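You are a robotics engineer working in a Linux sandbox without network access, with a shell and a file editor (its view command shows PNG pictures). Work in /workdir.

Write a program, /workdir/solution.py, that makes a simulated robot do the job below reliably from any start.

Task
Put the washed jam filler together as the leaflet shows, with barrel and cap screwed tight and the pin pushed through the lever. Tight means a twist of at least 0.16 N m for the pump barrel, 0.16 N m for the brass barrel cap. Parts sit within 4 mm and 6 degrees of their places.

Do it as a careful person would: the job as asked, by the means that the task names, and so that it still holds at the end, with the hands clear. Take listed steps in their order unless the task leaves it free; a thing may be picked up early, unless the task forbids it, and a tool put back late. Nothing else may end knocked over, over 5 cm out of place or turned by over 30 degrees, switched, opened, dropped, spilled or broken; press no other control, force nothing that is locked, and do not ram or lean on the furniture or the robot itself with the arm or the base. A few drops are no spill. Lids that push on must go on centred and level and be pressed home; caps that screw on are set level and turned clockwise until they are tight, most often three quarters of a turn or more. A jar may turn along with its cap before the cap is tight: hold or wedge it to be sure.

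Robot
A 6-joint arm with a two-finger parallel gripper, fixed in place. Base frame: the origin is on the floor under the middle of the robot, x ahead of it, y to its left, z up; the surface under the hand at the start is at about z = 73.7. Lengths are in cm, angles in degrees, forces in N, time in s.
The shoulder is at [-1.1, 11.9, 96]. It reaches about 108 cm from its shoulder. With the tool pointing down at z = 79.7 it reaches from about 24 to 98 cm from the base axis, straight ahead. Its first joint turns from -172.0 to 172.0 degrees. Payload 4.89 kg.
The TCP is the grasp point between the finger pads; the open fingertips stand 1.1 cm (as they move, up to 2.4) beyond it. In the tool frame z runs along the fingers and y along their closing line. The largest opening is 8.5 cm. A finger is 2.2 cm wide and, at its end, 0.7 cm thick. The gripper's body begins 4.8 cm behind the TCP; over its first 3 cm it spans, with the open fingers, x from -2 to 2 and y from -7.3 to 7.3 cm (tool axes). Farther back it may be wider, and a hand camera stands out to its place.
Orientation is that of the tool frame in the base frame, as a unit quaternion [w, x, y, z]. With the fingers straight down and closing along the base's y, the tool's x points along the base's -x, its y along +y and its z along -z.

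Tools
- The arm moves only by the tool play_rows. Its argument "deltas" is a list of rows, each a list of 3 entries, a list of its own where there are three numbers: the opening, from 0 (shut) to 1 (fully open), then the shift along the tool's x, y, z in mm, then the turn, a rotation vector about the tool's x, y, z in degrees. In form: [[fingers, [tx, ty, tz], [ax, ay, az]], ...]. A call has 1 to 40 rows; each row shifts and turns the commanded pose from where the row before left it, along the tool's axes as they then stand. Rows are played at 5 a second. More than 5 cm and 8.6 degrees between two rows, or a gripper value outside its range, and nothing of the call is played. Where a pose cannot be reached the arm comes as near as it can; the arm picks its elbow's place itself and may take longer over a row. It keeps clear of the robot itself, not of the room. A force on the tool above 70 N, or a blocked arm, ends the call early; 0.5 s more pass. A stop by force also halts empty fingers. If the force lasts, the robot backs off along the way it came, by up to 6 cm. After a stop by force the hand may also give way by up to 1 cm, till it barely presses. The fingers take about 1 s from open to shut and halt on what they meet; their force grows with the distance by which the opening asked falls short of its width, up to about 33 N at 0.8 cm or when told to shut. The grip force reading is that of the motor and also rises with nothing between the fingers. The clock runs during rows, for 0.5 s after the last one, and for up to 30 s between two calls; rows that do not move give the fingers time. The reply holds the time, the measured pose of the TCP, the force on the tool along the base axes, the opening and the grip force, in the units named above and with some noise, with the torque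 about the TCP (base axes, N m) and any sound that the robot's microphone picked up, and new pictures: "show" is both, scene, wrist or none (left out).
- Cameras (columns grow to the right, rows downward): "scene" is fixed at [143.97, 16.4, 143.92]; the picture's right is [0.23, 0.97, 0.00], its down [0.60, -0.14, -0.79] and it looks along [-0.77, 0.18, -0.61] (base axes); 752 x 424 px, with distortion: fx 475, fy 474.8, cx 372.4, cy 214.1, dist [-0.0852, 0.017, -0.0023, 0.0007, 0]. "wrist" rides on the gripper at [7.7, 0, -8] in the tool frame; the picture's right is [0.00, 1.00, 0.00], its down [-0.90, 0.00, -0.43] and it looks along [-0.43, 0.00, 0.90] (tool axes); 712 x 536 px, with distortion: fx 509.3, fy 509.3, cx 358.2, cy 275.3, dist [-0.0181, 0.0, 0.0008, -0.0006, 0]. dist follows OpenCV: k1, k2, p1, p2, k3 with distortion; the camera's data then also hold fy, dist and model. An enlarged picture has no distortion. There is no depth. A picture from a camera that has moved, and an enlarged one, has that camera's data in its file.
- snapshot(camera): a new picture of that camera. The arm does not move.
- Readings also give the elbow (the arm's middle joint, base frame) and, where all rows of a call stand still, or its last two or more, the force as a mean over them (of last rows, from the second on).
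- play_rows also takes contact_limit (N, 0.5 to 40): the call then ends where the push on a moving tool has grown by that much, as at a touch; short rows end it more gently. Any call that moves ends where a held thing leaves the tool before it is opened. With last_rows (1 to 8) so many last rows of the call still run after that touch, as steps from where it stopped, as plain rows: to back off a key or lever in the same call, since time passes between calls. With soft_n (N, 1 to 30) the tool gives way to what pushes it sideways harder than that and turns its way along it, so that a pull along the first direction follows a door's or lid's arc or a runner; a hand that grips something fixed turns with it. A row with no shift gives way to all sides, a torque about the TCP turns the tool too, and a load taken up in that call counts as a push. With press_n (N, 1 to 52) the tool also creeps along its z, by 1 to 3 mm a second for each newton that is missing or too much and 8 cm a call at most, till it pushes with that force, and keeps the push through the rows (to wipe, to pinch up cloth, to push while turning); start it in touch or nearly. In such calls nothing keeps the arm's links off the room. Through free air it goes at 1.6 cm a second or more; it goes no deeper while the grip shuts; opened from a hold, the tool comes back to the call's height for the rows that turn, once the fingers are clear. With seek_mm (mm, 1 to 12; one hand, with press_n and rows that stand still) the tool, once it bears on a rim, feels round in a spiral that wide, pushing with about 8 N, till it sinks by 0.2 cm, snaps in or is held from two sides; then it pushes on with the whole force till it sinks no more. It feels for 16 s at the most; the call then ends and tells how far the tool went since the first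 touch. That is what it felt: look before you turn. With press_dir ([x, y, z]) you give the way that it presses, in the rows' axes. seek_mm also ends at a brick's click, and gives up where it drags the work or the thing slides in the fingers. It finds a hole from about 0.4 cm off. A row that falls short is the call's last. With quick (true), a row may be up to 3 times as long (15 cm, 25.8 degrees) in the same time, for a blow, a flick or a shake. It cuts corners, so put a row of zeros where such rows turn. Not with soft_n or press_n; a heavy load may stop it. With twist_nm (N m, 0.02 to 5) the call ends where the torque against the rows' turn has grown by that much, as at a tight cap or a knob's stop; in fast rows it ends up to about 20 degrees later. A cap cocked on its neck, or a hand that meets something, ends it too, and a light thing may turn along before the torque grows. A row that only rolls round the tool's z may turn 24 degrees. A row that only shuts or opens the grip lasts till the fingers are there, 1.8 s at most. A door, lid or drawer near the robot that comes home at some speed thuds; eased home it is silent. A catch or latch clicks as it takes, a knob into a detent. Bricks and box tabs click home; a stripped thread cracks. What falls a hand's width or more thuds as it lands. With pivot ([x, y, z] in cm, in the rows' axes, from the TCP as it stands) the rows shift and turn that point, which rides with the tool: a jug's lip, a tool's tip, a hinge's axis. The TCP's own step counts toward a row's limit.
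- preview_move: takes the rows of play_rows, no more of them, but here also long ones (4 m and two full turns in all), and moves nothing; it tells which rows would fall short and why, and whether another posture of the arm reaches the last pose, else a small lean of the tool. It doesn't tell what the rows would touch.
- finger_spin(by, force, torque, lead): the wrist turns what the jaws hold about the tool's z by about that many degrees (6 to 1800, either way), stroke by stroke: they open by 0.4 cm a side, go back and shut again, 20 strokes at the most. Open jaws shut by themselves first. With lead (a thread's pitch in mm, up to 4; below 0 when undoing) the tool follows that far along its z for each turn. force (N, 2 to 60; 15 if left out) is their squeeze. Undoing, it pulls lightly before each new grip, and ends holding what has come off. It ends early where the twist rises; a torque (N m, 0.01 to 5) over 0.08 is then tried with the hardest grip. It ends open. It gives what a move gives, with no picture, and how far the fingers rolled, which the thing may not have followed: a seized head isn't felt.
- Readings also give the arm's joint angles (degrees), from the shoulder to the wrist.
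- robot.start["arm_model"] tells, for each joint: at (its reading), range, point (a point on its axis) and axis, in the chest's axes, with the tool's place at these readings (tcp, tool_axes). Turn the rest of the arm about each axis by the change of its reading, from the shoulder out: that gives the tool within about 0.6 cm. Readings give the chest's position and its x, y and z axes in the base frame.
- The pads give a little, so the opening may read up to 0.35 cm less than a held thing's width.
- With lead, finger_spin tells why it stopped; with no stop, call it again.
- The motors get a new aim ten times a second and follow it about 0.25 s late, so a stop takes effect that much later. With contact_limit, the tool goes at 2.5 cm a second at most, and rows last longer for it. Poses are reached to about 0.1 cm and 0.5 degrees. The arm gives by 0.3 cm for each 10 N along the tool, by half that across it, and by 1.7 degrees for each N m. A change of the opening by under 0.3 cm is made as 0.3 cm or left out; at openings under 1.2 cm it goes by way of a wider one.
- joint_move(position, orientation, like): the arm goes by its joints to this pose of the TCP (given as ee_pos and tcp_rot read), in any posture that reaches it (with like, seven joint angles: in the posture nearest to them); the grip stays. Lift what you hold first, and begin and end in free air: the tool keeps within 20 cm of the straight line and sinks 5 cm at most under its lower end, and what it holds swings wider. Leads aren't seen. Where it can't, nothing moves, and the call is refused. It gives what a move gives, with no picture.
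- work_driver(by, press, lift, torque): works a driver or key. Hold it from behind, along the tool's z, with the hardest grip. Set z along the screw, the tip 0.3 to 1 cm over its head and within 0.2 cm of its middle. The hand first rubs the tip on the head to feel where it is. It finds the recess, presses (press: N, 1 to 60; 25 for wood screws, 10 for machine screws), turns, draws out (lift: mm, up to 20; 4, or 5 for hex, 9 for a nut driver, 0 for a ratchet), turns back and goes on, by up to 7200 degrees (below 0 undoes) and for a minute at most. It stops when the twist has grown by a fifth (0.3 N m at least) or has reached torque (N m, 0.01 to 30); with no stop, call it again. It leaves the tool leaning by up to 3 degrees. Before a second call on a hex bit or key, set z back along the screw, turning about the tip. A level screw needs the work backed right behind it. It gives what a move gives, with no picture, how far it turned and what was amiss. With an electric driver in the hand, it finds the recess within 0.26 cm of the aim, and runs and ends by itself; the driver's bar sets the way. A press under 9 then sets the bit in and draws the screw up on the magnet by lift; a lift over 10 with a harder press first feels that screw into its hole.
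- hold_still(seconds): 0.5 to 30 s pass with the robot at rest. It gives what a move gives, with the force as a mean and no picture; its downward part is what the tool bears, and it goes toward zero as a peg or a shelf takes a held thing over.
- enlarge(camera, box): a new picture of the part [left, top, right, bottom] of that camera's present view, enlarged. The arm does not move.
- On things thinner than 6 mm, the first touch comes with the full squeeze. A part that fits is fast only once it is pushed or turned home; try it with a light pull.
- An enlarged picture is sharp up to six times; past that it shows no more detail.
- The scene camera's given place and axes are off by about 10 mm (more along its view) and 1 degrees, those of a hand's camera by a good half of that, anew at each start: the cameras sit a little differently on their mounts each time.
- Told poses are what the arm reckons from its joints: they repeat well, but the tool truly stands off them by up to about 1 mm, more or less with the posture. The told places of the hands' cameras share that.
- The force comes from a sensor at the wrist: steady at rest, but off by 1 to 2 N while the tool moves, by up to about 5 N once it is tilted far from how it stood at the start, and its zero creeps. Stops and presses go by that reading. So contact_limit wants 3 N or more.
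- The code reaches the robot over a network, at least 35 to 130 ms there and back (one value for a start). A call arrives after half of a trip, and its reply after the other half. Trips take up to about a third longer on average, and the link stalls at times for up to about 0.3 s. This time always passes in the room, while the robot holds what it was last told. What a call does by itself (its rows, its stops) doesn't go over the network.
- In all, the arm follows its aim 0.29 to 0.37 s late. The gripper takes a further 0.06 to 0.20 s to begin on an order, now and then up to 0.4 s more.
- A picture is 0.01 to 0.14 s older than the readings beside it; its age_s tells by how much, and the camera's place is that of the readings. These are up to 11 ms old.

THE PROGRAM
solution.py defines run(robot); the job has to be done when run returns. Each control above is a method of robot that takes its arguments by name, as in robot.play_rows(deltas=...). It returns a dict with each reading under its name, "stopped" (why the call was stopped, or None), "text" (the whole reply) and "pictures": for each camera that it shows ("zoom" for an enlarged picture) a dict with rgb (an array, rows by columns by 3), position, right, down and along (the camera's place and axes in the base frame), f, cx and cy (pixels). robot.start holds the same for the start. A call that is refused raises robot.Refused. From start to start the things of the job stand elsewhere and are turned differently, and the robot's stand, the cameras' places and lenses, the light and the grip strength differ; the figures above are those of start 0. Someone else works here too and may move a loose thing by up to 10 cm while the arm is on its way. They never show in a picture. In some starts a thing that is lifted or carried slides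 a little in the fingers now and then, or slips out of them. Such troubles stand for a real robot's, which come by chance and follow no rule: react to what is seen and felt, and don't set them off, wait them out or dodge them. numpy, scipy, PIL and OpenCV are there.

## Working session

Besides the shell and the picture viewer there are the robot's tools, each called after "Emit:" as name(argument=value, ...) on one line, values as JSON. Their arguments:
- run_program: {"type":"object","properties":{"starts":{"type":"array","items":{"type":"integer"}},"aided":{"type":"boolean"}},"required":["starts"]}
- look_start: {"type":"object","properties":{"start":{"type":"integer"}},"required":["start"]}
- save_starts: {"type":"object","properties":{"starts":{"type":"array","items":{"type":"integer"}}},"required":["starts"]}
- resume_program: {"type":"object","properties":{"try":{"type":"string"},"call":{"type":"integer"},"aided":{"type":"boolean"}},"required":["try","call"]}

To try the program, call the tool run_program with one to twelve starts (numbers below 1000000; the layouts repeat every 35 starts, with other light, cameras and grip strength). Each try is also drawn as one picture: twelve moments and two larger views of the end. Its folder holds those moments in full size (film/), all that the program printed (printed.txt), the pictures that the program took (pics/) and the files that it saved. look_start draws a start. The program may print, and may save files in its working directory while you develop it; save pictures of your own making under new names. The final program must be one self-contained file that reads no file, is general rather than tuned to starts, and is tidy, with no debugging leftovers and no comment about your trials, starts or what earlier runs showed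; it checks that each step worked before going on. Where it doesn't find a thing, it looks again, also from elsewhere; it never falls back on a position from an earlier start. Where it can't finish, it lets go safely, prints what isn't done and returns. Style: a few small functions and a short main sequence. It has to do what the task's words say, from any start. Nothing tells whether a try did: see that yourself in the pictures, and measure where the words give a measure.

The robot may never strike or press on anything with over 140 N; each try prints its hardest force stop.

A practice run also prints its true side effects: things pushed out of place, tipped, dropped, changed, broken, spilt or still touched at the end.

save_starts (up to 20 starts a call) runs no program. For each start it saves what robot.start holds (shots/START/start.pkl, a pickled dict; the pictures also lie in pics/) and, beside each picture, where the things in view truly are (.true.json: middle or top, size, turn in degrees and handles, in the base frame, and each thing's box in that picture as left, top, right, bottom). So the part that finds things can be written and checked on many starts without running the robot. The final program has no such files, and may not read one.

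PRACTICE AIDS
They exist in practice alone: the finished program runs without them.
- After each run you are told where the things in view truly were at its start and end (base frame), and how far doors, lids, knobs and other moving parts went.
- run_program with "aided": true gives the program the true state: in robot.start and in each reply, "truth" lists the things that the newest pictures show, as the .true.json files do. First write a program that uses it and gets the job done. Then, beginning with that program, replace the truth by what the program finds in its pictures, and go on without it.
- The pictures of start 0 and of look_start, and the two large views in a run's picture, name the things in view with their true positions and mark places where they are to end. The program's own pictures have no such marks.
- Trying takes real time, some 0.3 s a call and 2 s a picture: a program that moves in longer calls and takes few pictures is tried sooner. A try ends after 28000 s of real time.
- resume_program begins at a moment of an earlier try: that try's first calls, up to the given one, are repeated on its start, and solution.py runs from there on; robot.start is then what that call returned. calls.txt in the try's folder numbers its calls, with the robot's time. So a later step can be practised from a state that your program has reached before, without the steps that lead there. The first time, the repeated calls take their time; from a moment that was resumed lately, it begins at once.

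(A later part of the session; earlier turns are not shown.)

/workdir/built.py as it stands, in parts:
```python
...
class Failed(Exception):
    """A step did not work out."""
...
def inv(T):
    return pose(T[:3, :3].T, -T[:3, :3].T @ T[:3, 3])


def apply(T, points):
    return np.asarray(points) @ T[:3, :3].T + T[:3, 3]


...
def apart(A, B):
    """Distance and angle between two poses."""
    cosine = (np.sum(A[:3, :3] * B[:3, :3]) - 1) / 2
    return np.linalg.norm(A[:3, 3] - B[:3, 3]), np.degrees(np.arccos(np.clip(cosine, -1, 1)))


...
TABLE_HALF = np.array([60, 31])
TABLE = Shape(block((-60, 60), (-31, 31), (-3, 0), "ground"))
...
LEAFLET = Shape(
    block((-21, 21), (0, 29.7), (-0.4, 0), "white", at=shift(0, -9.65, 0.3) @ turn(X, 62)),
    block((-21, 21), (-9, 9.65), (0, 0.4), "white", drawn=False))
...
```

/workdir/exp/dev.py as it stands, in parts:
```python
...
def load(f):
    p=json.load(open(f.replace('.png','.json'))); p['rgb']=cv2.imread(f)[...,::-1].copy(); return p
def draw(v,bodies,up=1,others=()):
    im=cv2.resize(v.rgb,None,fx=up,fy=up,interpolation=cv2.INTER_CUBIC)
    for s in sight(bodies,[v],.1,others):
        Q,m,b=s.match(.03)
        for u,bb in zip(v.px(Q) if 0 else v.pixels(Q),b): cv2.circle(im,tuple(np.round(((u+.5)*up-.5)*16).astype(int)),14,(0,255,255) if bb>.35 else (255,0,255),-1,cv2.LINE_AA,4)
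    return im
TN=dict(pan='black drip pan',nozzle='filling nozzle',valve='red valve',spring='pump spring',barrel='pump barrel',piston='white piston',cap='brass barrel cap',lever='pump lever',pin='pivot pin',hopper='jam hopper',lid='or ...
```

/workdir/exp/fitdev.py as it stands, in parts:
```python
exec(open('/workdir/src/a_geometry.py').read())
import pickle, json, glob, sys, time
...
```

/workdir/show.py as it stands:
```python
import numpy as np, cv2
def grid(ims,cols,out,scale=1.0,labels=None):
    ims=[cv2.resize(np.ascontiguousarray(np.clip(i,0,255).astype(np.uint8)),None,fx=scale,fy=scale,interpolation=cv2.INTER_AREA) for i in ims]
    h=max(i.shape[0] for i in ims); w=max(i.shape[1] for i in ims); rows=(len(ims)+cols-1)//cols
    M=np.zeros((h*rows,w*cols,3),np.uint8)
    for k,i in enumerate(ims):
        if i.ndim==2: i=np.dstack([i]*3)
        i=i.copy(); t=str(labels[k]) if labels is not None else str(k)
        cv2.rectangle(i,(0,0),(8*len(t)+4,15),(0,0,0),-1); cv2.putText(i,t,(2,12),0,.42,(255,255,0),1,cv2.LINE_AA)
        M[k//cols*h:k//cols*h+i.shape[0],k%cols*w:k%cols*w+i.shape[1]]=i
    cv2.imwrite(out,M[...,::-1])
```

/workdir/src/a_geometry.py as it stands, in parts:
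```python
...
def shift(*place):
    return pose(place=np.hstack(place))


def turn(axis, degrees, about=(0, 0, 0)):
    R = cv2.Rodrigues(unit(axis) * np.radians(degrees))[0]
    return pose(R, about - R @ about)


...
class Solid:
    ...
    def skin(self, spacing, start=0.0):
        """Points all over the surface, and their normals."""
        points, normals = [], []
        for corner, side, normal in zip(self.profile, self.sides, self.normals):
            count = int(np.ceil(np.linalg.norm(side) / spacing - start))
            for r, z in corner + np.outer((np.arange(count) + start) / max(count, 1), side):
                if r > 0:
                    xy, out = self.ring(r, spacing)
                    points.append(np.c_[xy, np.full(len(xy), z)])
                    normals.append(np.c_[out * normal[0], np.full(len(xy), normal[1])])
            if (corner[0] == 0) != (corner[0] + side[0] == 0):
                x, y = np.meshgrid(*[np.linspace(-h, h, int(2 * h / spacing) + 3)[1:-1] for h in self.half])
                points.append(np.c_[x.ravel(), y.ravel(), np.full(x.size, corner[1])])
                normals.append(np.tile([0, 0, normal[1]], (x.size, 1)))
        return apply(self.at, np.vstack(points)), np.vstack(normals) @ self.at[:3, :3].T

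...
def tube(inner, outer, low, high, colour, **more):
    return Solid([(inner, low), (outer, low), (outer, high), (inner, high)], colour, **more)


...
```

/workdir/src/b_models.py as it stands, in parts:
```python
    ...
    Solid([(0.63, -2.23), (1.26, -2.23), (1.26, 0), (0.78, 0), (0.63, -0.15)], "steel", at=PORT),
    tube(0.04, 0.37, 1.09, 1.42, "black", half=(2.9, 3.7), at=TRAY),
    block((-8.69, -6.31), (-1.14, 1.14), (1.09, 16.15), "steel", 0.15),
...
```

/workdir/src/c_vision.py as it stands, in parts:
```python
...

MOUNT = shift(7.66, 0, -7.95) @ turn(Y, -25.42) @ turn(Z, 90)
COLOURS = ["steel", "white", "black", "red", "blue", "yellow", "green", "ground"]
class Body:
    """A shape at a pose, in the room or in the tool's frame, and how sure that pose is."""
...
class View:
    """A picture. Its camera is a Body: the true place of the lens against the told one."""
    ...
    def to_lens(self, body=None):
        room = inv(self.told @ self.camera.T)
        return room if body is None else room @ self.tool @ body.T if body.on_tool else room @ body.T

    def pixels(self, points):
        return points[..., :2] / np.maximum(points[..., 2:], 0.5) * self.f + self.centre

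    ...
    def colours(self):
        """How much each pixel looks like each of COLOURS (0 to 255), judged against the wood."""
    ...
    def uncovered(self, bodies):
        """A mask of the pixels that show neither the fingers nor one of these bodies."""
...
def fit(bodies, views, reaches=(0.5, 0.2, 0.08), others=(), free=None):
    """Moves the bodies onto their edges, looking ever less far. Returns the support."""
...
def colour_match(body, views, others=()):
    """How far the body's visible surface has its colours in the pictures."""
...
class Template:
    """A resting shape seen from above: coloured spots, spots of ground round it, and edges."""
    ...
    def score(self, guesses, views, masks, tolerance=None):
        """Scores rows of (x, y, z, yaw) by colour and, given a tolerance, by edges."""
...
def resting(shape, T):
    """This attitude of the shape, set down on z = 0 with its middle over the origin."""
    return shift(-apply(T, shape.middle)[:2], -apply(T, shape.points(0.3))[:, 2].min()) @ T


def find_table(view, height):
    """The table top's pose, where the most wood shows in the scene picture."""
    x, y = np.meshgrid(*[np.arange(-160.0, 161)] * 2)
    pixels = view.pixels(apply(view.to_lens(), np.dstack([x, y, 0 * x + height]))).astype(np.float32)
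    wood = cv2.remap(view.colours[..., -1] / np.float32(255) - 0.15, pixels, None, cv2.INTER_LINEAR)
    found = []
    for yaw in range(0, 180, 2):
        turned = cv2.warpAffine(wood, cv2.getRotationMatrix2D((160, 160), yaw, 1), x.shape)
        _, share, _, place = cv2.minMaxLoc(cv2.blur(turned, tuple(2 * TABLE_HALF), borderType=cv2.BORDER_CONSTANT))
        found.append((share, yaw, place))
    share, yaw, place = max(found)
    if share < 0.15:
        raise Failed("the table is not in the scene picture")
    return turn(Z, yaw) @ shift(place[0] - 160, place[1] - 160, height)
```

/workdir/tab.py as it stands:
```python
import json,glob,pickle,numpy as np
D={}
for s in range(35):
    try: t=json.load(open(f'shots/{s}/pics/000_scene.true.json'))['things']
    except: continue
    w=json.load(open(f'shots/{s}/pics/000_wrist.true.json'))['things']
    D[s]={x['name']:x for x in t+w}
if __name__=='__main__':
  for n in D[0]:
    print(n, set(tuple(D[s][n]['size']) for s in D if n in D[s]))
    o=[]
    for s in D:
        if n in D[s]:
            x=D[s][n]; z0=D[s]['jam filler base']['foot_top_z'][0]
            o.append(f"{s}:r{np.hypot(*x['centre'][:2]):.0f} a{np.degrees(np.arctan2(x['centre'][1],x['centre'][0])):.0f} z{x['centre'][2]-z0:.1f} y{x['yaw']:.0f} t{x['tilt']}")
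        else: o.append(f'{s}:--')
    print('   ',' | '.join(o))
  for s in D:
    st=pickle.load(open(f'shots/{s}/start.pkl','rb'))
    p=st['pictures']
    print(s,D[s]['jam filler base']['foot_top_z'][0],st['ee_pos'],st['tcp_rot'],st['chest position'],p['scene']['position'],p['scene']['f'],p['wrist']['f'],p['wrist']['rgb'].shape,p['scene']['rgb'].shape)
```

```bash
cd /workdir && cat exp/dev.py exp/d1.py exp/lib0.py exp/e3.py
```

```text
import glob as _g
exec(compile(''.join(open(f).read() for f in sorted(_g.glob('/workdir/src/[a-z]_*.py'))),'/workdir/built.py','exec'))
open('/workdir/built.py','w').write(''.join(open(f).read() for f in sorted(_g.glob('/workdir/src/[a-z]_*.py'))))
import pickle, json, glob, sys, time
sys.path.insert(0,'/workdir')
from show import grid
from tab import D
np.set_printoptions(precision=2,suppress=True,linewidth=170)
def load(f):
    p=json.load(open(f.replace('.png','.json'))); p['rgb']=cv2.imread(f)[...,::-1].copy(); return p
def draw(v,bodies,up=1,others=()):
    im=cv2.resize(v.rgb,None,fx=up,fy=up,interpolation=cv2.INTER_CUBIC)
    for s in sight(bodies,[v],.1,others):
        Q,m,b=s.match(.03)
        for u,bb in zip(v.px(Q) if 0 else v.pixels(Q),b): cv2.circle(im,tuple(np.round(((u+.5)*up-.5)*16).astype(int)),14,(0,255,255) if bb>.35 else (255,0,255),-1,cv2.LINE_AA,4)
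    return im
TN=dict(pan='black drip pan',nozzle='filling nozzle',valve='red valve',spring='pump spring',barrel='pump barrel',piston='white piston',cap='brass barrel cap',lever='pump lever',pin='pivot pin',hopper='jam hopper',lid='orange hopper lid',base='jam filler base',leaflet='jam filler leaflet',rack='green drying rack',stand='green hopper stand')
exec(open('exp/dev.py').read())
if len(sys.argv)<2:
  for s in range(20):
    v=View(load(f'shots/{s}/pics/000_scene.png'),Body(None,np.eye(4))); T=find_table(v,73.7); b=D[s]['jam filler base']
    T=T if apply(inv(T),D[s]['red valve']['centre'])[0]>0 else T@turn(Z,180)
    print(s,apply(inv(T),b['centre']),np.min([apply(inv(T),t['centre'])[:2] for n,t in D[s].items() if 'leaf' not in n],0),np.max([apply(inv(T),t['centre'])[:2] for n,t in D[s].items() if 'leaf' not in n],0))
for s in map(int,sys.argv[1:]):
    t0=time.time(); pics=pickle.load(open(f'runs/007_start{s}/survey.pkl','rb'))[2]
    cam=Body(None,np.eye(4),[.6]*3+[.3]*3); views=[View(p,cam,8.5) for p in pics[:-1]]
    table=Body(TABLE,find_table(View(pics[-1],Body(None,np.eye(4))),73.7),(3,3,.5,.01,.01,3))
    mean=View(dict(pics[0],rgb=np.mean([p['rgb'] for p in pics[:-1]],0).astype(np.uint8)),cam); hand=Body(fingers(8.5),np.eye(4),on_tool=True); res=[]
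    for x,y in itertools.product((-.5,0,.5),(-.7,0,.7)):
        cam.T=shift(x,y,0); res.append((fit([hand],[mean],(.8,.4,.15,.06),free=[cam]),cam.T))
    q,cam.T=max(res,key=lambda r:r[0]); print(s,'cam',round(q,2),cam.T[:3,3],np.degrees(rotvec(cam.T)),[round(r[0],2) for r in res])
    print('table',fit([table],views,(6,3,1)),table.T[:3,3],table.prior[:3,3]); table.T[2,3]=73.7
    def ground(step):
        x,y=np.meshgrid(np.arange(-60,60,step),np.arange(-31,31,step)); return apply(table.T,np.c_[x.ravel(),y.ravel(),0*x.ravel()])
    I=np.eye(4); LY=turn(Y,90); found={}
    for n,sh,rests in [('base',BASE,[(I,0,(-.6,.6))]),('leaflet',LEAFLET,[(I,0,(0,))]),('rack',RACK,[(I,0,(0,))]),('hopper',HOPPER,[(I,1,(0,.5)),(turn(Y,63),0,(0,))]),('stand',STAND,[(I,1,(0,))]),('lid',LID,[(I,1,(0,))]),('cap',CAP,[(I,1,(0,))]),('pan',PAN,[(I,0,(0,))]),('valve',VALVE,[(I,1,(0,))]),('lever',LEVER,[(LY,0,(0,.6,1.5))]),('pin',PIN,[(LY,0,(0,.6,1.5))]),('piston',PISTON,[(I,1,(0,))]),('barrel',BARREL,[(LY,0,(0,))]),('nozzle',NOZZLE,[(LY,0,(0,.6,1.5))]),('spring',SPRING,[(I,1,(0,))])]:
        t=time.time(); masks=[v.uncovered([b for k,b in found.items() if k not in('rack','stand')]) for v in views]; c=[]
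        for R,rd,lifts in rests: c+=search(sh,resting(sh,R),views,masks,ground,lifts,rd,3)
        t1=time.time(); r=[]
        for T in c:
            b=Body(sh,T,(.5,.5,.5,.1,.1,5) if n not in('lever','pin','nozzle') else (.5,.5,.5,5,5,5)); e=fit([b],views,(.5,.2),found.values()); r.append((e,colour_match(b,views,found.values()),b))
        b=found[n]=max(r,key=lambda x:x[0]+x[1]/2)[2]
        if n=='base': table.T[2,3]=b.T[2,3]
        print(f'  {n:8s} {t1-t:.1f}s {time.time()-t1:.1f}s',' '.join(f'{e:.2f}/{c:.2f}' for e,c,_ in r),b.middle-D[s][TN[n]]['centre'] if TN[n] in D[s] else '')
    print(time.time()-t0)
    grid([draw(v,list(found.values())+[table],1,found.values()) for v in views[1:4]+views[5:8]],3,f'v/d{s}.png',.9)
import numpy as np, time, cv2, pickle
from scipy.spatial.transform import Rotation as Rot
def unit(v): v=np.asarray(v,float); return v/np.linalg.norm(v)
def pose(R,p):
    T=np.eye(4); T[:3,:3]=R; T[:3,3]=p; return T
def rot(axis,deg): return Rot.from_rotvec(unit(axis)*np.radians(deg)).as_matrix()
SH=np.array([6,0,96.]); K=np.array([0,0,1.])
LIM=np.array([[-170,170],[-95,112],[2,164],[-66,273],[-170,170],[-175,175]])
def ik(T):
    z=T[:3,2]; c=T[:3,3]-24.22*z-SH
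    q1=np.arctan2(c[1],c[0])-np.arcsin(13.4/np.hypot(c[0],c[1]))
    u=np.array([np.cos(q1),np.sin(q1),0]); v=np.cross(K,u)
    q5=np.arccos(z@v); w=np.cross(z,v)/np.sin(q5)
    a,b=c@u-10*w@u,c[2]-10*w[2]
    ce=(a*a+b*b-42.5**2-39.2**2)/(2*42.5*39.2)
    if abs(ce)>1: return None
    q3=np.arccos(ce); q2=np.arctan2(a,b)-np.arctan2(39.2*np.sin(q3),42.5+39.2*ce)
    q4=q2+q3-np.arctan2(-w[2],w@u)
    q6=np.arctan2(T[:3,0]@np.cross(z,-w),T[:3,0]@-w)
    q=np.degrees([q1,q2,q3,q4,q5,q6])
    return q if np.all((q>LIM[:,0]+1)&(q<LIM[:,1]-1)) else None
def fk(q):
    q1,q2,q3,q4,q5,q6=np.radians(q)
    u=np.array([np.cos(q1),np.sin(q1),0]); v=np.cross(K,u); t=q2+q3-q4
    w=u*np.cos(t)-K*np.sin(t); z=v*np.cos(q5)+np.cross(v,w)*np.sin(q5)
    x=-w*np.cos(q6)+np.cross(z,-w)*np.sin(q6)
    p=SH+42.5*(u*np.sin(q2)+K*np.cos(q2))+39.2*(u*np.sin(q2+q3)+K*np.cos(q2+q3))+13.4*v+10*w+24.22*z
    return pose(np.c_[x,np.cross(z,x),z],p)
CAM=pose(np.c_[[0,1,0],[-0.9031,0,-0.4294],[-0.4294,0,0.9031]],[7.66,0,-7.95])
class Arm:
    def __init__(s,robot): s.r=robot; s.take(robot.start); s.g=min(1,robot.start['finger_gap']/8.5)
    def take(s,r):
        s.last=r; q=r['tcp_rot']; s.T=pose(Rot.from_quat([*q[1:],q[0]]).as_matrix(),r['ee_pos']); return r
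    def follow(s,Ts,**kw):
        for i in range(0,len(Ts),40):
            rows=[];P=s.T
            for T in Ts[i:i+40]:
                D=np.linalg.inv(P)@T; P=T
                rows.append([s.g,(D[:3,3]*10).tolist(),np.degrees(Rot.from_matrix(D[:3,:3]).as_rotvec()).tolist()])
            r=s.take(s.r.play_rows(deltas=rows,**kw))
            if r['stopped']: print('STOP',r['stopped']); break
        return r
    def line(s,T,step=4,**kw):
        A=s.T; rv=Rot.from_matrix(A[:3,:3].T@T[:3,:3]).as_rotvec(); d=T[:3,3]-A[:3,3]
        n=int(max(np.linalg.norm(d)/step,np.degrees(np.linalg.norm(rv))/7))+1
        return s.follow([pose(A[:3,:3]@Rot.from_rotvec(rv*k/n).as_matrix(),A[:3,3]+d*k/n) for k in range(1,n+1)]+[T],**kw)
    def joints(s,T):
        a,b=ik(s.T),ik(T)
        for n in range(1,200):
            Ts=[fk(a+(b-a)*k/n) for k in range(n+1)]
            if all(np.linalg.norm(A[:3,3]-B[:3,3])<4.5 and Rot.from_matrix(A[:3,:3].T@B[:3,:3]).magnitude()<np.radians(7.8) for A,B in zip(Ts,Ts[1:])): break
        return s.follow(Ts[1:]+[T])
    def go(s,T,h=108):
        A=s.T.copy(); B=T.copy()
        for X in (A,B):
            z0=X[2,3]; X[2,3]=max(h,z0)
            while (ik(X) is None or ik(X)[2]<10) and X[2,3]>z0: X[2,3]=max(z0,X[2,3]-1)
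        if A[2,3]>s.T[2,3]: s.line(A)
        r=s.joints(B)
        if B[2,3]>T[2,3]: r=s.line(T)
        return r
    def grip(s,g):
        s.g=g; return s.take(s.r.play_rows(deltas=[[g,[0,0,0],[0,0,0]]]*2))
    def zoom(s,p,rad,cam='wrist'):
        if cam=='wrist': C=s.T@CAM; c=s.r.start['pictures']['wrist'] if 'wrist' in s.r.start.get('pictures',{}) else dict(f=509.3,cx=358.2,cy=275.3); W,H=712,536
        else: c=s.r.start['pictures']['scene']; C=pose(np.c_[c['right'],c['down'],c['along']],c['position']); W,H=752,424
        x=C[:3,:3].T@(np.array(p)-C[:3,3]); u=c['f']*x[0]/x[2]+c['cx']; v=c['f']*x[1]/x[2]+c['cy']; r=min(H/2,c['f']*rad/x[2]); ru=r*W/H
        u=np.clip(u,ru,W-ru); v=np.clip(v,r,H-r)
        return s.r.enlarge(camera=cam,box=[int(u-ru),int(v-r),int(u+ru),int(v+r)])
def view(p,az,tilt,d):
    """tool pose whose camera looks at p from azimuth az, tilt from the vertical, distance d"""
    e=np.array([np.cos(np.radians(az)),np.sin(np.radians(az)),0]); t=np.radians(tilt)
    along=-(e*np.sin(t)+K*np.cos(t)); right=np.cross(e,K)
    C=pose(np.c_[right,np.cross(along,right),along],np.array(p)-along*d)
    return C@np.linalg.inv(CAM)
def crude_ok(T,truth):
    q=ik(T)
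    if q is None or q[2]<14 or abs(q[5])>171: return False
    q1,q2,q3,q4=np.radians(q[:4]); u=np.array([np.cos(q1),np.sin(q1),0]); v=np.cross(K,u)
    E=SH+42.5*(u*np.sin(q2)+K*np.cos(q2)); W=E+39.2*(u*np.sin(q2+q3)+K*np.cos(q2+q3))
    P=[T[:3,:3]@p+T[:3,3] for p in np.array([[0,4,-1],[0,-4,-1],[0,5,-6],[0,-5,-6],[7,0,-9],[0,0,-12],[0,0,-18],[0,0,-24]])]
    P+=list(np.linspace(E,W,8))+list(np.linspace(SH,E,8)+13.8*v)+[W+13*v]
    P=np.array(P)
    for t in truth:
        if t['tilt']>5: continue
        d=np.abs((P-t['centre'])@rot(K,t['yaw']))-np.array(t['size'])/2
        if np.linalg.norm(np.maximum(d,0),axis=1).min()<6: return False
    return P[:,2].min()>81
def run(robot):
    a=Arm(robot); p=robot.start['pictures']['scene']; out=[]
    rgb=cv2.undistort(p['rgb'],np.array([[p['f'],0,p['cx']],[0,p['f'],p['cy']],[0,0,1]]),p['dist'])
    x,y=np.meshgrid(np.arange(-150,150,.5),np.arange(-150,150,.5)); Q=(np.c_[x.ravel(),y.ravel(),0*x.ravel()+73.7]-p['position'])@np.c_[p['right'],p['down'],p['along']]
    m=(Q[:,:2]/np.maximum(Q[:,2:],1)*p['f']+[p['cx'],p['cy']]).reshape(*x.shape,2).astype(np.float32); im=cv2.remap(rgb,m,None,cv2.INTER_LINEAR)
    L=np.log(im+8.); A,B=L[...,0]-L[...,1],L[...,1]-L[...,2]
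    w=(A>.1)&(A<.6)&(B>.3)&(B<.95)&(im[...,0]>100); w&=B>.75*np.percentile(B[w],80); w=cv2.morphologyEx(w.astype(np.uint8),cv2.MORPH_OPEN,np.ones((5,5)))
    n,lab,st,_=cv2.connectedComponentsWithStats(w); k=1+np.argmax(st[1:,4]); c,sz,ang=cv2.minAreaRect(np.c_[x[lab==k],y[lab==k]].astype(np.float32))
    if sz[0]<sz[1]: ang+=90
    R=rot(K,ang); c=np.array([*c,73.7]); print(c,sz,ang)
    Ts=[]
    for j,yy in enumerate((-14,14)):
        for xx in (-42,-21,0,21,42)[::1-2*j]:
            P=c+R@[xx,yy,0]; az=np.degrees(np.arctan2(P[1],P[0]))+180
            for tilt in (8,16,24,32,40,48):
                T=view(P,az,tilt,42/np.cos(np.radians(tilt))); q=ik(T)
                if q is not None and q[2]>20 and q[1]<55: Ts.append(T); break
    for T in Ts:
        a.joints(T); robot.hold_still(seconds=.5); out.append(robot.enlarge(camera='wrist',box=[0,0,712,536])['pictures']['zoom'])
    out.append(robot.snapshot(camera='scene')['pictures']['scene'])
    pickle.dump((c,ang,out),open('survey.pkl','wb'))
```

```bash
cd /workdir && python3 - <<'E'
import re
def sub(f,a,b):
    s=open(f).read(); assert a in s,a; open(f,'w').write(s.replace(a,b))
sub('src/b_models.py','tube(0.04, 0.37, 1.09, 1.42, "black"','tube(0.04, 0.37, 0, 0.32, "black"')
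sub('src/c_vision.py','shift(7.66, 0, -7.95) @ turn(Y, -25.42)','shift(7.67, -0.01, -7.945) @ turn(Y, -25.47)')
sub('src/a_geometry.py','''        points, normals = [], []
        for corner, side, normal in zip(self.profile, self.sides, self.normals):
            count = int(np.ceil''','''        points, normals = [np.zeros((0, 3))], [np.zeros((0, 3))]
        for corner, side, normal in zip(self.profile, self.sides, self.normals):
            count = int(np.ceil''')
E
cat > sub.py <<'E'
def sub(f,a,b,n=1):
    f='/workdir/'+f; s=open(f).read(); assert s.count(a)>=1,('missing',a); assert n is None or s.count(a)==n,('count',s.count(a),a); open(f,'w').write(s.replace(a,b))
E
cat > build.sh <<'E'
cd /workdir && cat src/[a-z]_*.py > solution.py && python3 -m py_compile solution.py && wc -l solution.py
E
chmod +x build.sh
(OMP_NUM_THREADS=1 python3 exp/d1.py 15 > /tmp/a.txt 2>&1 &  OMP_NUM_THREADS=1 python3 exp/d1.py 12 > /tmp/b.txt 2>&1; wait); cat /tmp/a.txt /tmp/b.txt
```

```text
15 cam 0.78 [ 0.03  0.4  -1.05] [-0.   -0.07 -0.13] [0.54, 0.78, 0.78, 0.78, 0.78, 0.78, 0.78, 0.78, 0.78]
table 0.1656262082110371 [54.67 25.96 73.84] [55.48 25.67 73.7 ]
  base     1.6s 1.6s 0.74/0.72 0.35/0.72 0.32/0.79 [ 0.07 -0.03 -0.12]
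  leaflet  0.5s 0.7s 0.44/0.41 0.33/0.29 0.35/0.30 [ 41.14 -17.01   0.42]
  rack     0.9s 0.8s 0.35/0.96 0.35/0.84 0.17/0.95 
  hopper   1.9s 0.3s 0.28/0.81 0.17/0.87 0.11/0.94 0.61/0.91 0.47/0.81 0.27/0.91 [ 38.76 -26.29  -2.06]
  stand    0.3s 0.5s 0.15/0.90 0.09/0.98 0.11/0.98 [12.97  2.17 -0.27]
  lid      0.2s 0.5s 0.92/0.71 0.14/0.00 0.44/0.00 [ 0.1  -0.    0.04]
  cap      0.3s 0.3s 0.85/0.65 0.22/0.59 0.10/0.00 [ 0.08  0.07 -0.11]
  pan      4.3s 0.5s 0.22/0.00 0.09/0.00 0.19/0.00 [ 18.77 -19.54  -0.18]
  valve    0.2s 0.3s 0.73/0.96 0.20/0.00 0.17/0.00 [0.12 0.07 0.02]
  lever    1.8s 0.3s 0.46/0.67 0.48/0.92 0.21/0.57 [ 34.54 -13.92  -1.51]
  pin      4.8s 0.3s 0.18/0.01 0.18/0.06 0.18/0.00 [ -0.97 -32.54   0.16]
  piston   0.3s 0.6s 0.81/0.85 0.42/0.15 0.19/0.81 [ 0.1   0.02 -0.05]
  barrel   5.0s 0.2s 0.68/0.91 0.58/0.91 0.23/0.88 [ 0.07  0.1  -0.1 ]
  nozzle   4.0s 0.2s 0.53/0.86 0.30/0.82 0.28/0.93 [ 0.06 -0.15  0.08]
  spring   0.3s 0.2s 0.20/0.60 0.18/0.63 0.13/0.64 [17.68  4.01  0.5 ]
34.551944971084595
12 cam 0.69 [-0.51 -0.15  0.37] [-0.    0.07  0.2 ] [0.69, 0.69, 0.28, 0.54, 0.69, 0.29, 0.28, 0.22, 0.26]
table 0.9269379012444326 [37.43 57.97 73.94] [41.08 56.01 73.7 ]
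  base     1.6s 1.6s 0.75/0.75 0.37/0.85 0.33/0.80 [-0.01  0.2   0.03]
  leaflet  0.4s 0.3s 0.71/0.00 0.59/0.00 0.66/0.00 
  rack     0.8s 0.8s 0.58/0.97 0.41/0.98 0.32/0.96 
  hopper   1.7s 0.4s 0.78/0.91 0.18/0.61 0.22/0.98 0.11/0.25 0.08/0.23 0.10/0.25 [-0.02  0.17  0.01]
  stand    0.2s 0.4s 0.16/0.99 0.14/0.75 0.07/0.96 [ 0.42 14.    0.17]
  lid      0.2s 0.5s 0.91/0.64 0.22/0.00 0.43/0.00 [0.13 0.23 0.12]
  cap      0.2s 0.2s 0.17/0.81 0.13/0.69 0.14/0.73 [ 67.91 -40.1    0.46]
  pan      4.2s 0.3s 0.71/0.63 0.05/0.00 0.05/0.00 [-0.08  0.28 -0.07]
  valve    0.2s 0.2s 0.10/0.00 0.09/0.00 0.16/0.00 [ 63.08 -30.33  -0.35]
  lever    1.7s 0.4s 0.67/0.84 0.54/0.57 0.21/0.41 [-0.09  0.38 -0.12]
  pin      4.7s 0.3s 0.56/0.73 0.32/0.09 0.37/0.09 [-0.07  0.26  0.24]
  piston   0.3s 0.4s 0.26/0.00 0.17/0.00 0.21/0.00 [ 59.36 -42.07  -0.49]
  barrel   4.6s 0.2s 0.21/1.00 0.19/0.99 0.15/0.85 [49.09 14.12  0.19]
  nozzle   3.9s 0.2s 0.28/0.76 0.36/0.28 0.21/0.75 [-9.58 13.69 -0.6 ]
  spring   0.2s 0.2s 0.15/0.45 0.13/0.30 0.19/0.39 [91.59  1.15  0.32]
32.34991693496704
```

View /workdir/start0/pics/000_scene.png

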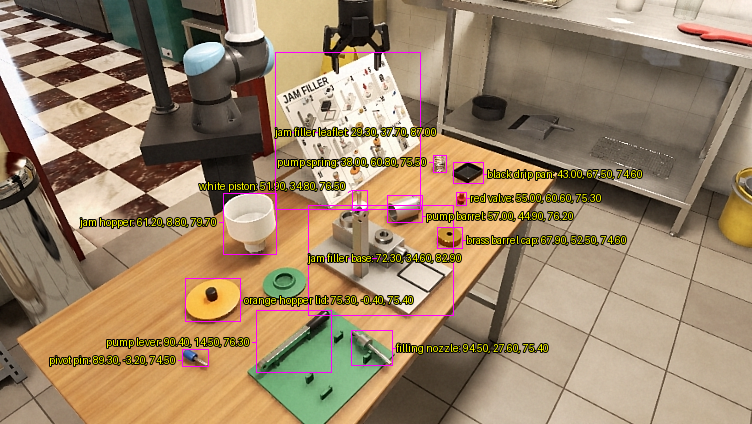

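View /workdir/v/d15.png

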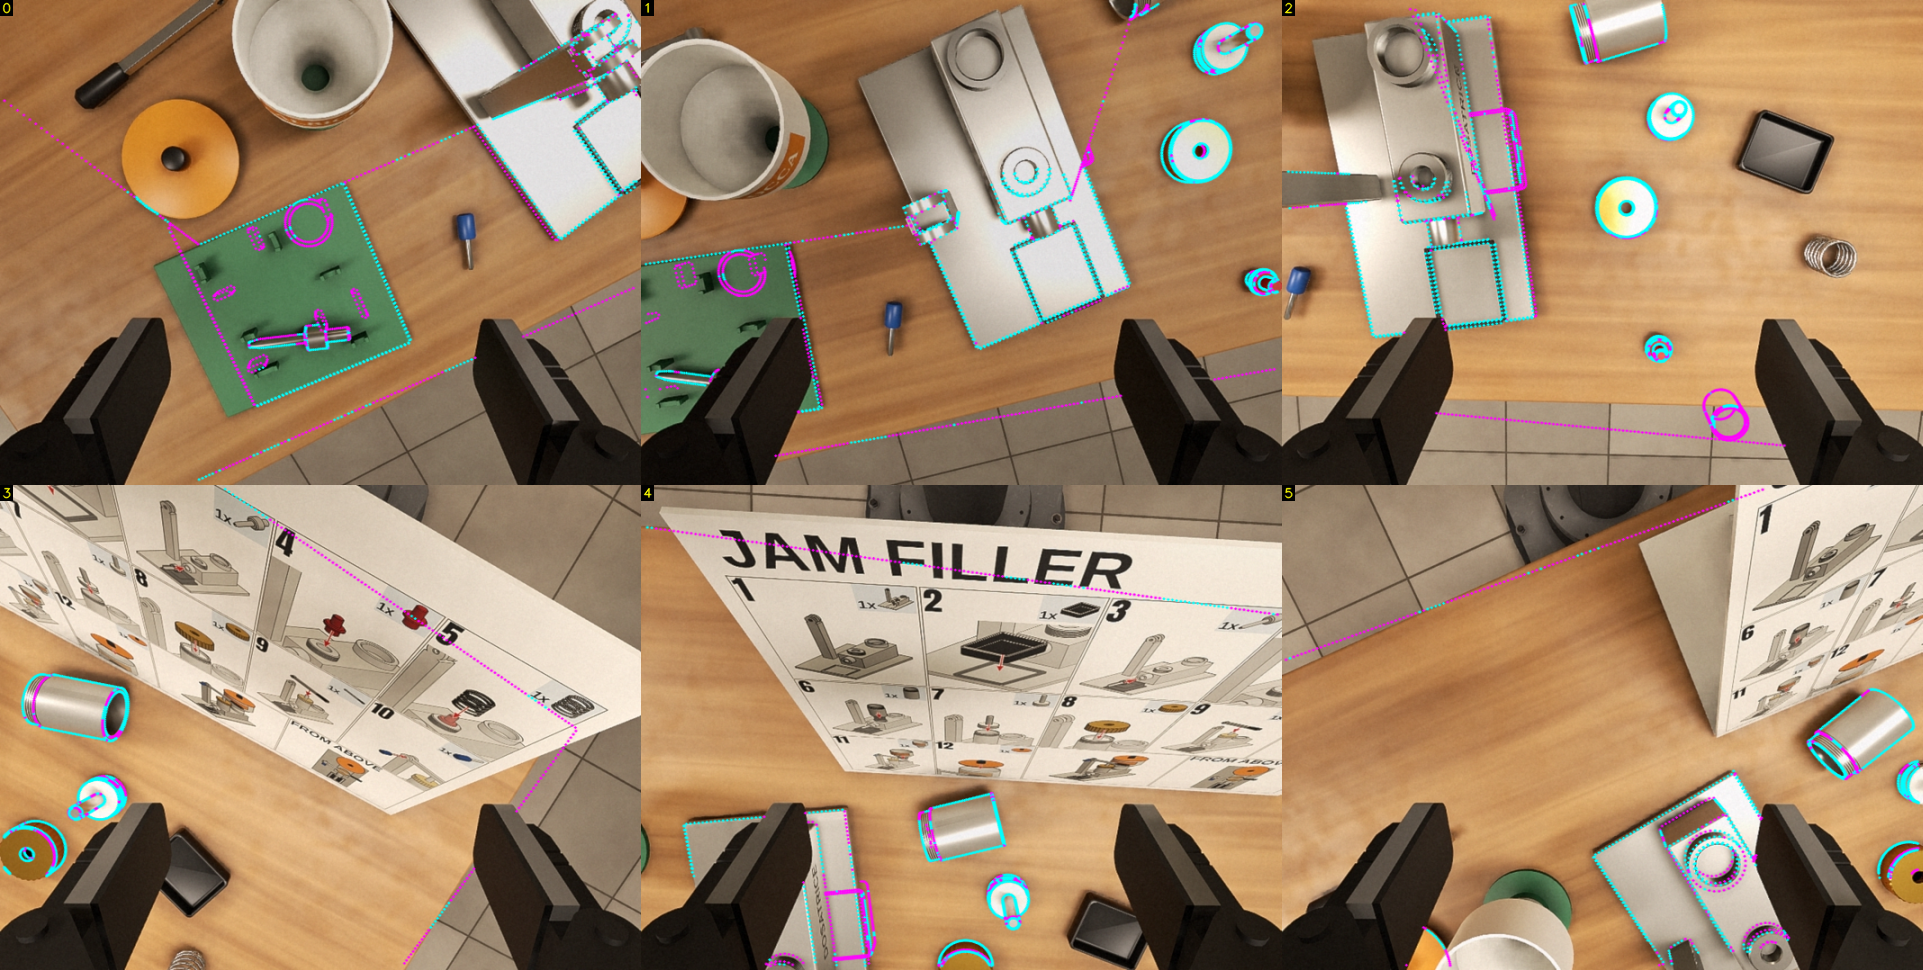

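View /workdir/v/d12.png

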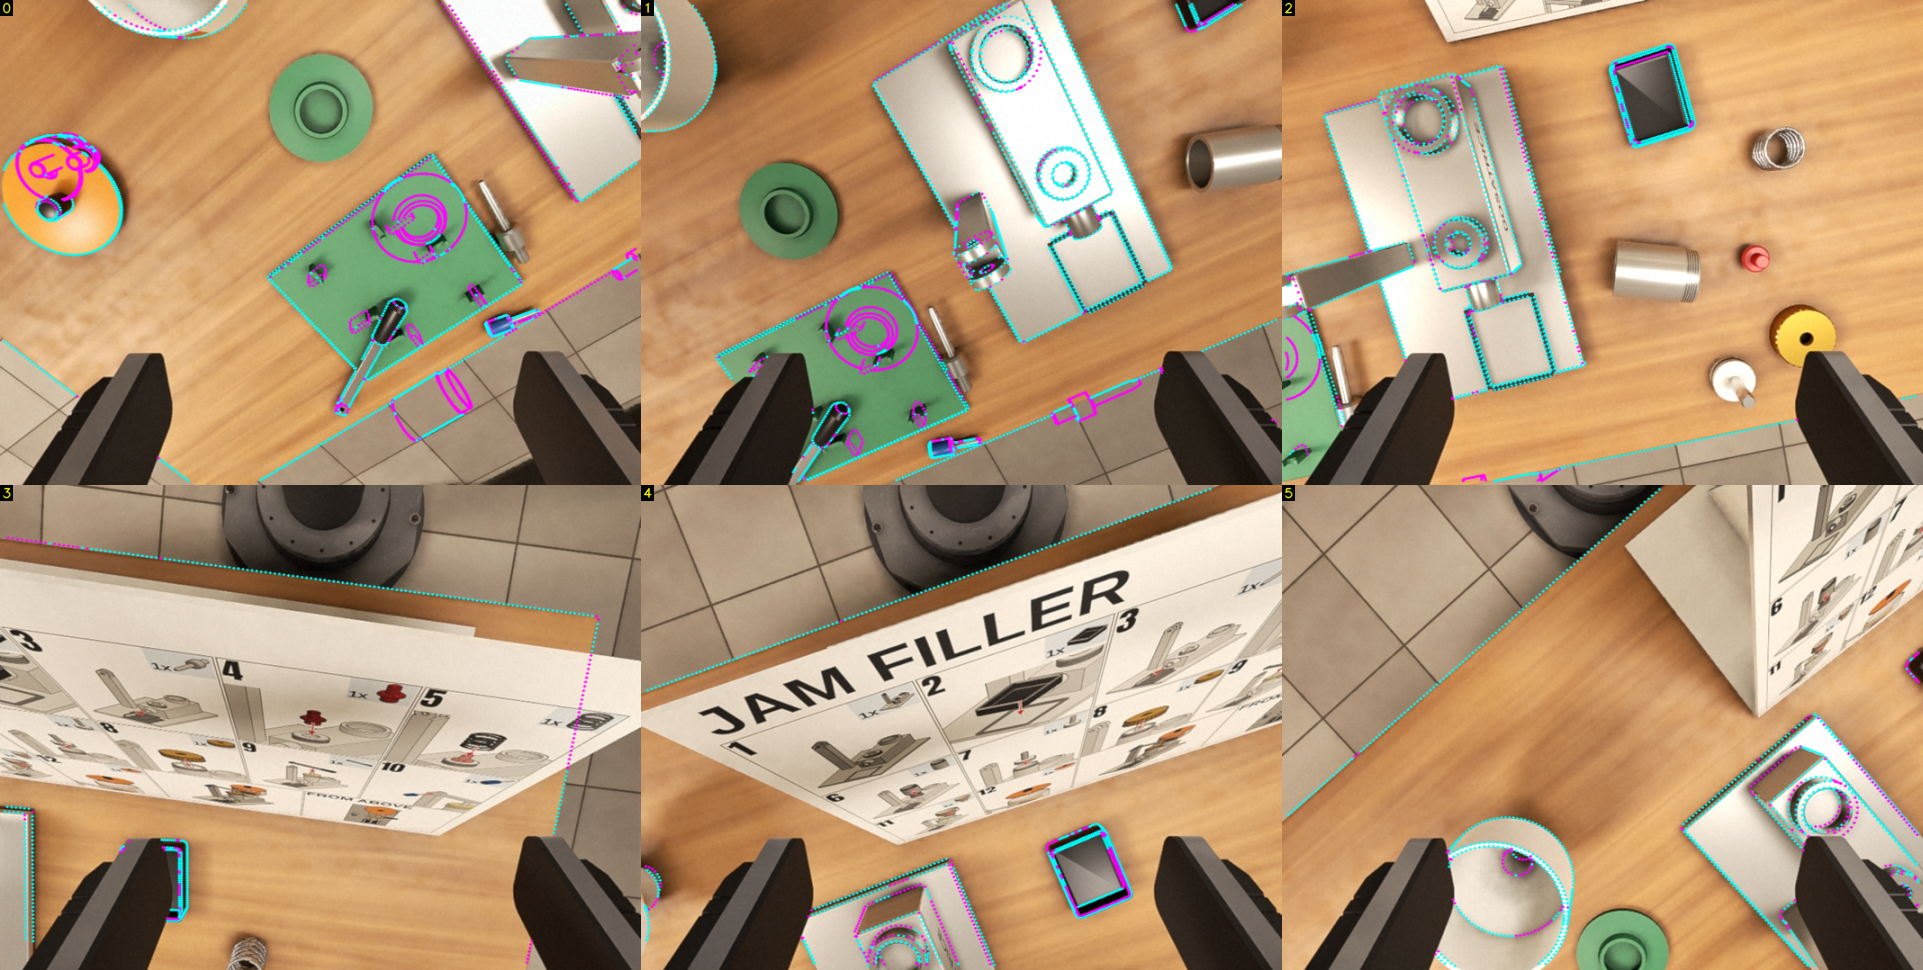

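```bash
cd /workdir && cat > exp/d2.py <<'E'
exec(open('exp/dev.py').read())
ims=[]
for s in (0,1,3,7,9,12,14,15):
    pics=pickle.load(open(f'runs/007_start{s}/survey.pkl','rb'))[2]
    cam=Body(None,np.eye(4),[.6]*3+[.3]*3); views=[View(p,cam,8.5) for p in pics[:-1]]
    sv=View(pics[-1],Body(None,np.eye(4))); T=find_table(sv,73.7)
    x,y=np.meshgrid(np.arange(-75,75,.33),np.arange(45,-45,-.33)); P=apply(T,np.dstack([x,y,0*x]))
    tot=0;cnt=0
    for v in views:
        px=v.pixels(apply(v.to_lens(),P)).astype(np.float32); m=cv2.remap(v.uncovered([]),px,None,0).astype(float)
        tot=tot+m*cv2.remap(v.colours[...,-1].copy(),px,None,1); cnt=cnt+m
    px=sv.pixels(apply(sv.to_lens(),P)).astype(np.float32)
    im=np.dstack([tot/(cnt+1e-6),cv2.remap(sv.colours[...,-1].copy(),px,None,1),(cnt==0)*120]).astype(np.uint8)
    cv2.rectangle(im,(int(15/.33),int(14/.33)),(int(135/.33),int(76/.33)),(255,255,255),1); ims.append(im)
    print(s,D[s].get(TN['leaflet']))
grid(ims,3,'v/a.png',1)
E
python3 exp/d2.py
```

```text
0 {'name': 'jam filler leaflet', 'centre': [29.3, 37.7, 87.0], 'size': [42.0, 19.3, 26.5], 'yaw': 130.0, 'tilt': 0, 'foot_top_z': [73.7, 100.2], 'box': [-10, -3, 536, 235]}
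1 None
3 None
7 {'name': 'jam filler leaflet', 'centre': [-7.8, 53.7, 87.1], 'size': [42.0, 19.3, 26.5], 'yaw': 170.0, 'tilt': 0, 'foot_top_z': [73.8, 100.3], 'box': [-9, -4, 359, 404]}
9 None
12 None
14 {'name': 'jam filler leaflet', 'centre': [0.9, 48.1, 87.3], 'size': [42.0, 19.3, 26.5], 'yaw': 179.0, 'tilt': 0, 'foot_top_z': [74.1, 100.6], 'box': [153, -3, 477, 506]}
15 {'name': 'jam filler leaflet', 'centre': [20.1, 34.4, 86.9], 'size': [42.0, 19.3, 26.5], 'yaw': 132.0, 'tilt': 0, 'foot_top_z': [73.6, 100.2], 'box': [412, -3, 725, 189]}
```

View /workdir/v/a.png

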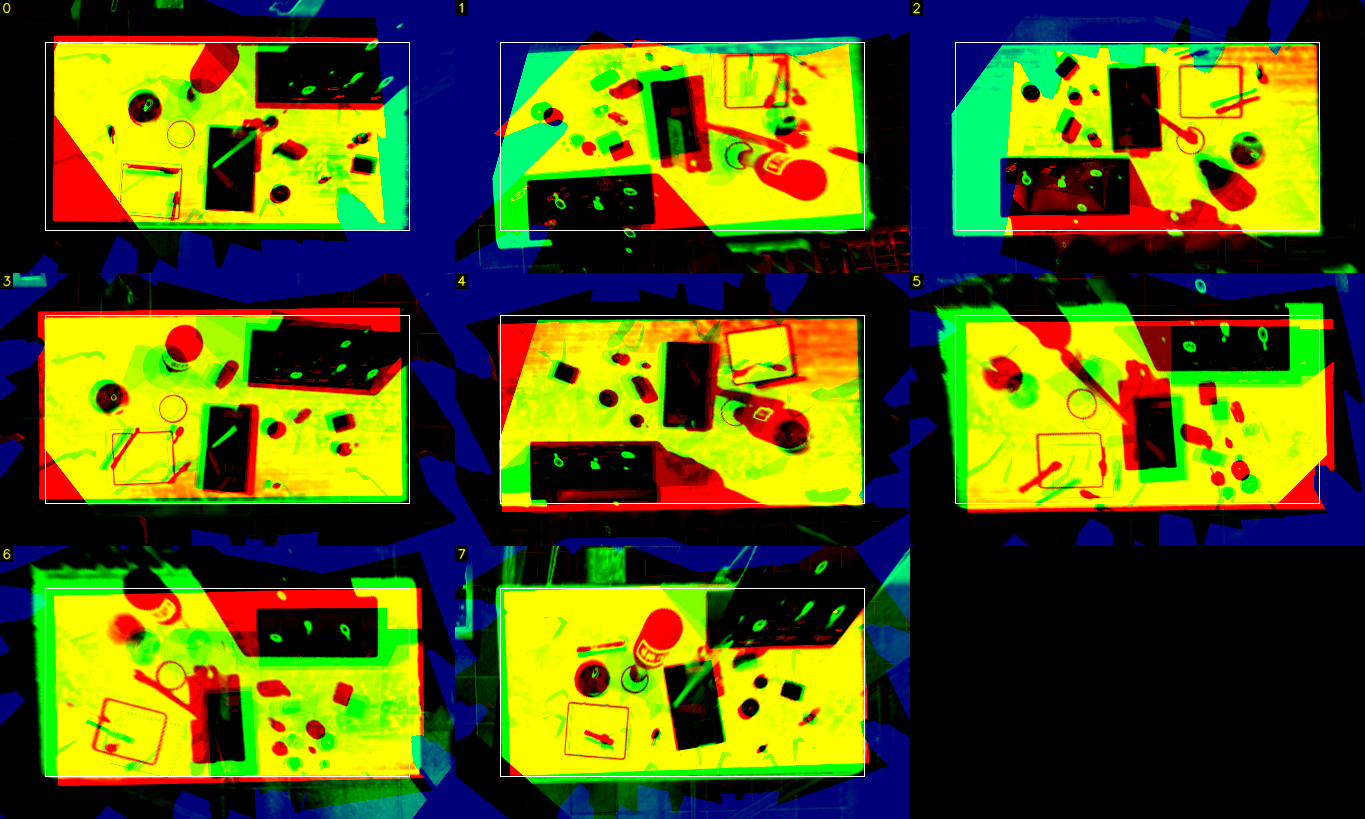

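```bash
cd /workdir && python3 - <<'E'
from sub import sub
s=open('src/c_vision.py').read(); i=s.index('def find_table')
s=s[:i]+'''def find_table(views, height):
    """The table top's pose, where the most wood shows in the pictures."""
    x, y = np.meshgrid(*[np.arange(-160.0, 161)] * 2)
    wood, seen, found = 0, 0, []
    for view in views:
        pixels = view.pixels(apply(view.to_lens(), np.dstack([x, y, 0 * x + height]))).astype(np.float32)
        mask = cv2.remap(view.uncovered([]), pixels, None, cv2.INTER_NEAREST)
        wood = np.maximum(wood, mask * cv2.remap(view.colours[..., -1] / 255, pixels, None, cv2.INTER_LINEAR))
        seen = np.maximum(seen, mask)
    for yaw in range(180):
        turned = cv2.warpAffine(wood ** 2 - 0.15 * seen, cv2.getRotationMatrix2D((160, 160), yaw, 1), x.shape)
        _, share, _, place = cv2.minMaxLoc(cv2.blur(turned, tuple(2 * TABLE_HALF), borderType=cv2.BORDER_CONSTANT))
        found.append((share, yaw, place))
    share, yaw, place = max(found)
    if share < 0.12:
        raise Failed("the table is not in the pictures")
    return turn(Z, yaw) @ shift(place[0] - 160.5, place[1] - 160.5, height)
'''
open('src/c_vision.py','w').write(s)
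E
cat > exp/d2.py <<'E'
exec(open('exp/dev.py').read())
ims=[]
for s in (0,1,3,7,9,12,14,15):
    pics=pickle.load(open(f'runs/007_start{s}/survey.pkl','rb'))[2]
    cam=Body(None,np.eye(4),[.6]*3+[.3]*3); views=[View(p,cam,8.5) for p in pics[:-1]]
    table=Body(TABLE,find_table(views,73.7),(3,3,.5,.01,.01,3)); print(s,fit([table],views,(4,2,1)),table.T[:3,3],apart(table.T,table.prior))
    t=D[s].get(TN['leaflet'])
    if s in (14,15):
        r=[]
        for a in (0,180):
            b=Body(LEAFLET,shift(t['centre'][:2],t['foot_top_z'][0])@turn(Z,t['yaw']+a),(2,2,.2,.01,.01,3)); r.append((fit([b],views,(2,1,.5)),b)); print(a,r[-1][0],colour_match(b,views),apply(inv(b.prior),b.T[:3,3]),apply(inv(table.T),b.T[:3,3]))
        b=max(r,key=lambda x:x[0])[1]
        tp=Template(LEAFLET,resting(LEAFLET,np.eye(4))); g=np.array([[*b.T[:3,3],np.arctan2(b.T[1,0],b.T[0,0])]]); masks=[v.uncovered([]) for v in views]
        print(tp.score(g,views,masks),tp.score(g,views,masks,1))
        ims+=[draw(v,[b,table],1,[b]) for v in views[5:8]]
grid(ims,3,'v/a.png',.7)
E
python3 exp/d2.py
```

```text
0 0.9177225541466696 [61.68 27.29 72.95] (np.float64(1.1055785644824399), np.float64(0.34535875231421115))
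1 0.6142976852570695 [ 75.09 -44.08  74.32] (np.float64(1.3917481228179291), np.float64(1.562560566369155))
3 0.6066022856578559 [19.45 62.48 73.3 ] (np.float64(1.307385819782342), np.float64(0.3618305551481596))
7 0.8727888756229256 [22.63 65.89 73.51] (np.float64(0.37348352787600003), np.float64(0.373058481581796))
9 0.4285886266397317 [20.56 67.31 73.62] (np.float64(0.5002939592344184), np.float64(0.11983834654572316))
12 0.7668464922253263 [37.15 58.25 74.3 ] (np.float64(0.8580633638783931), np.float64(0.42175870880993))
14 0.8146698742465446 [28.29 63.22 74.53] (np.float64(0.8974729054783513), np.float64(0.7698624692696333))
0 0.44070748912074037 0.7501730103806229 [0.28 0.08 1.11] [-27.47 -15.57   0.66]
180 0.32178713019100347 0.561953477042991 [ 0.37 -0.03 -0.59] [-26.81 -15.52  -1.05]
[0.75] [1.5]
15 0.45865812033546766 [51.55 25.64 74.6 ] (np.float64(1.7308316129636547), np.float64(0.20763478048444012))
0 0.39961030809848475 0.8633143580012649 [ 0.72  0.71 -0.99] [28.21 18.32 -1.95]
180 0.16987421617976659 0.8583946078431373 [-0.01 -0.03 -2.6 ] [27.51 17.63 -3.57]
[0.63] [1.34]
```

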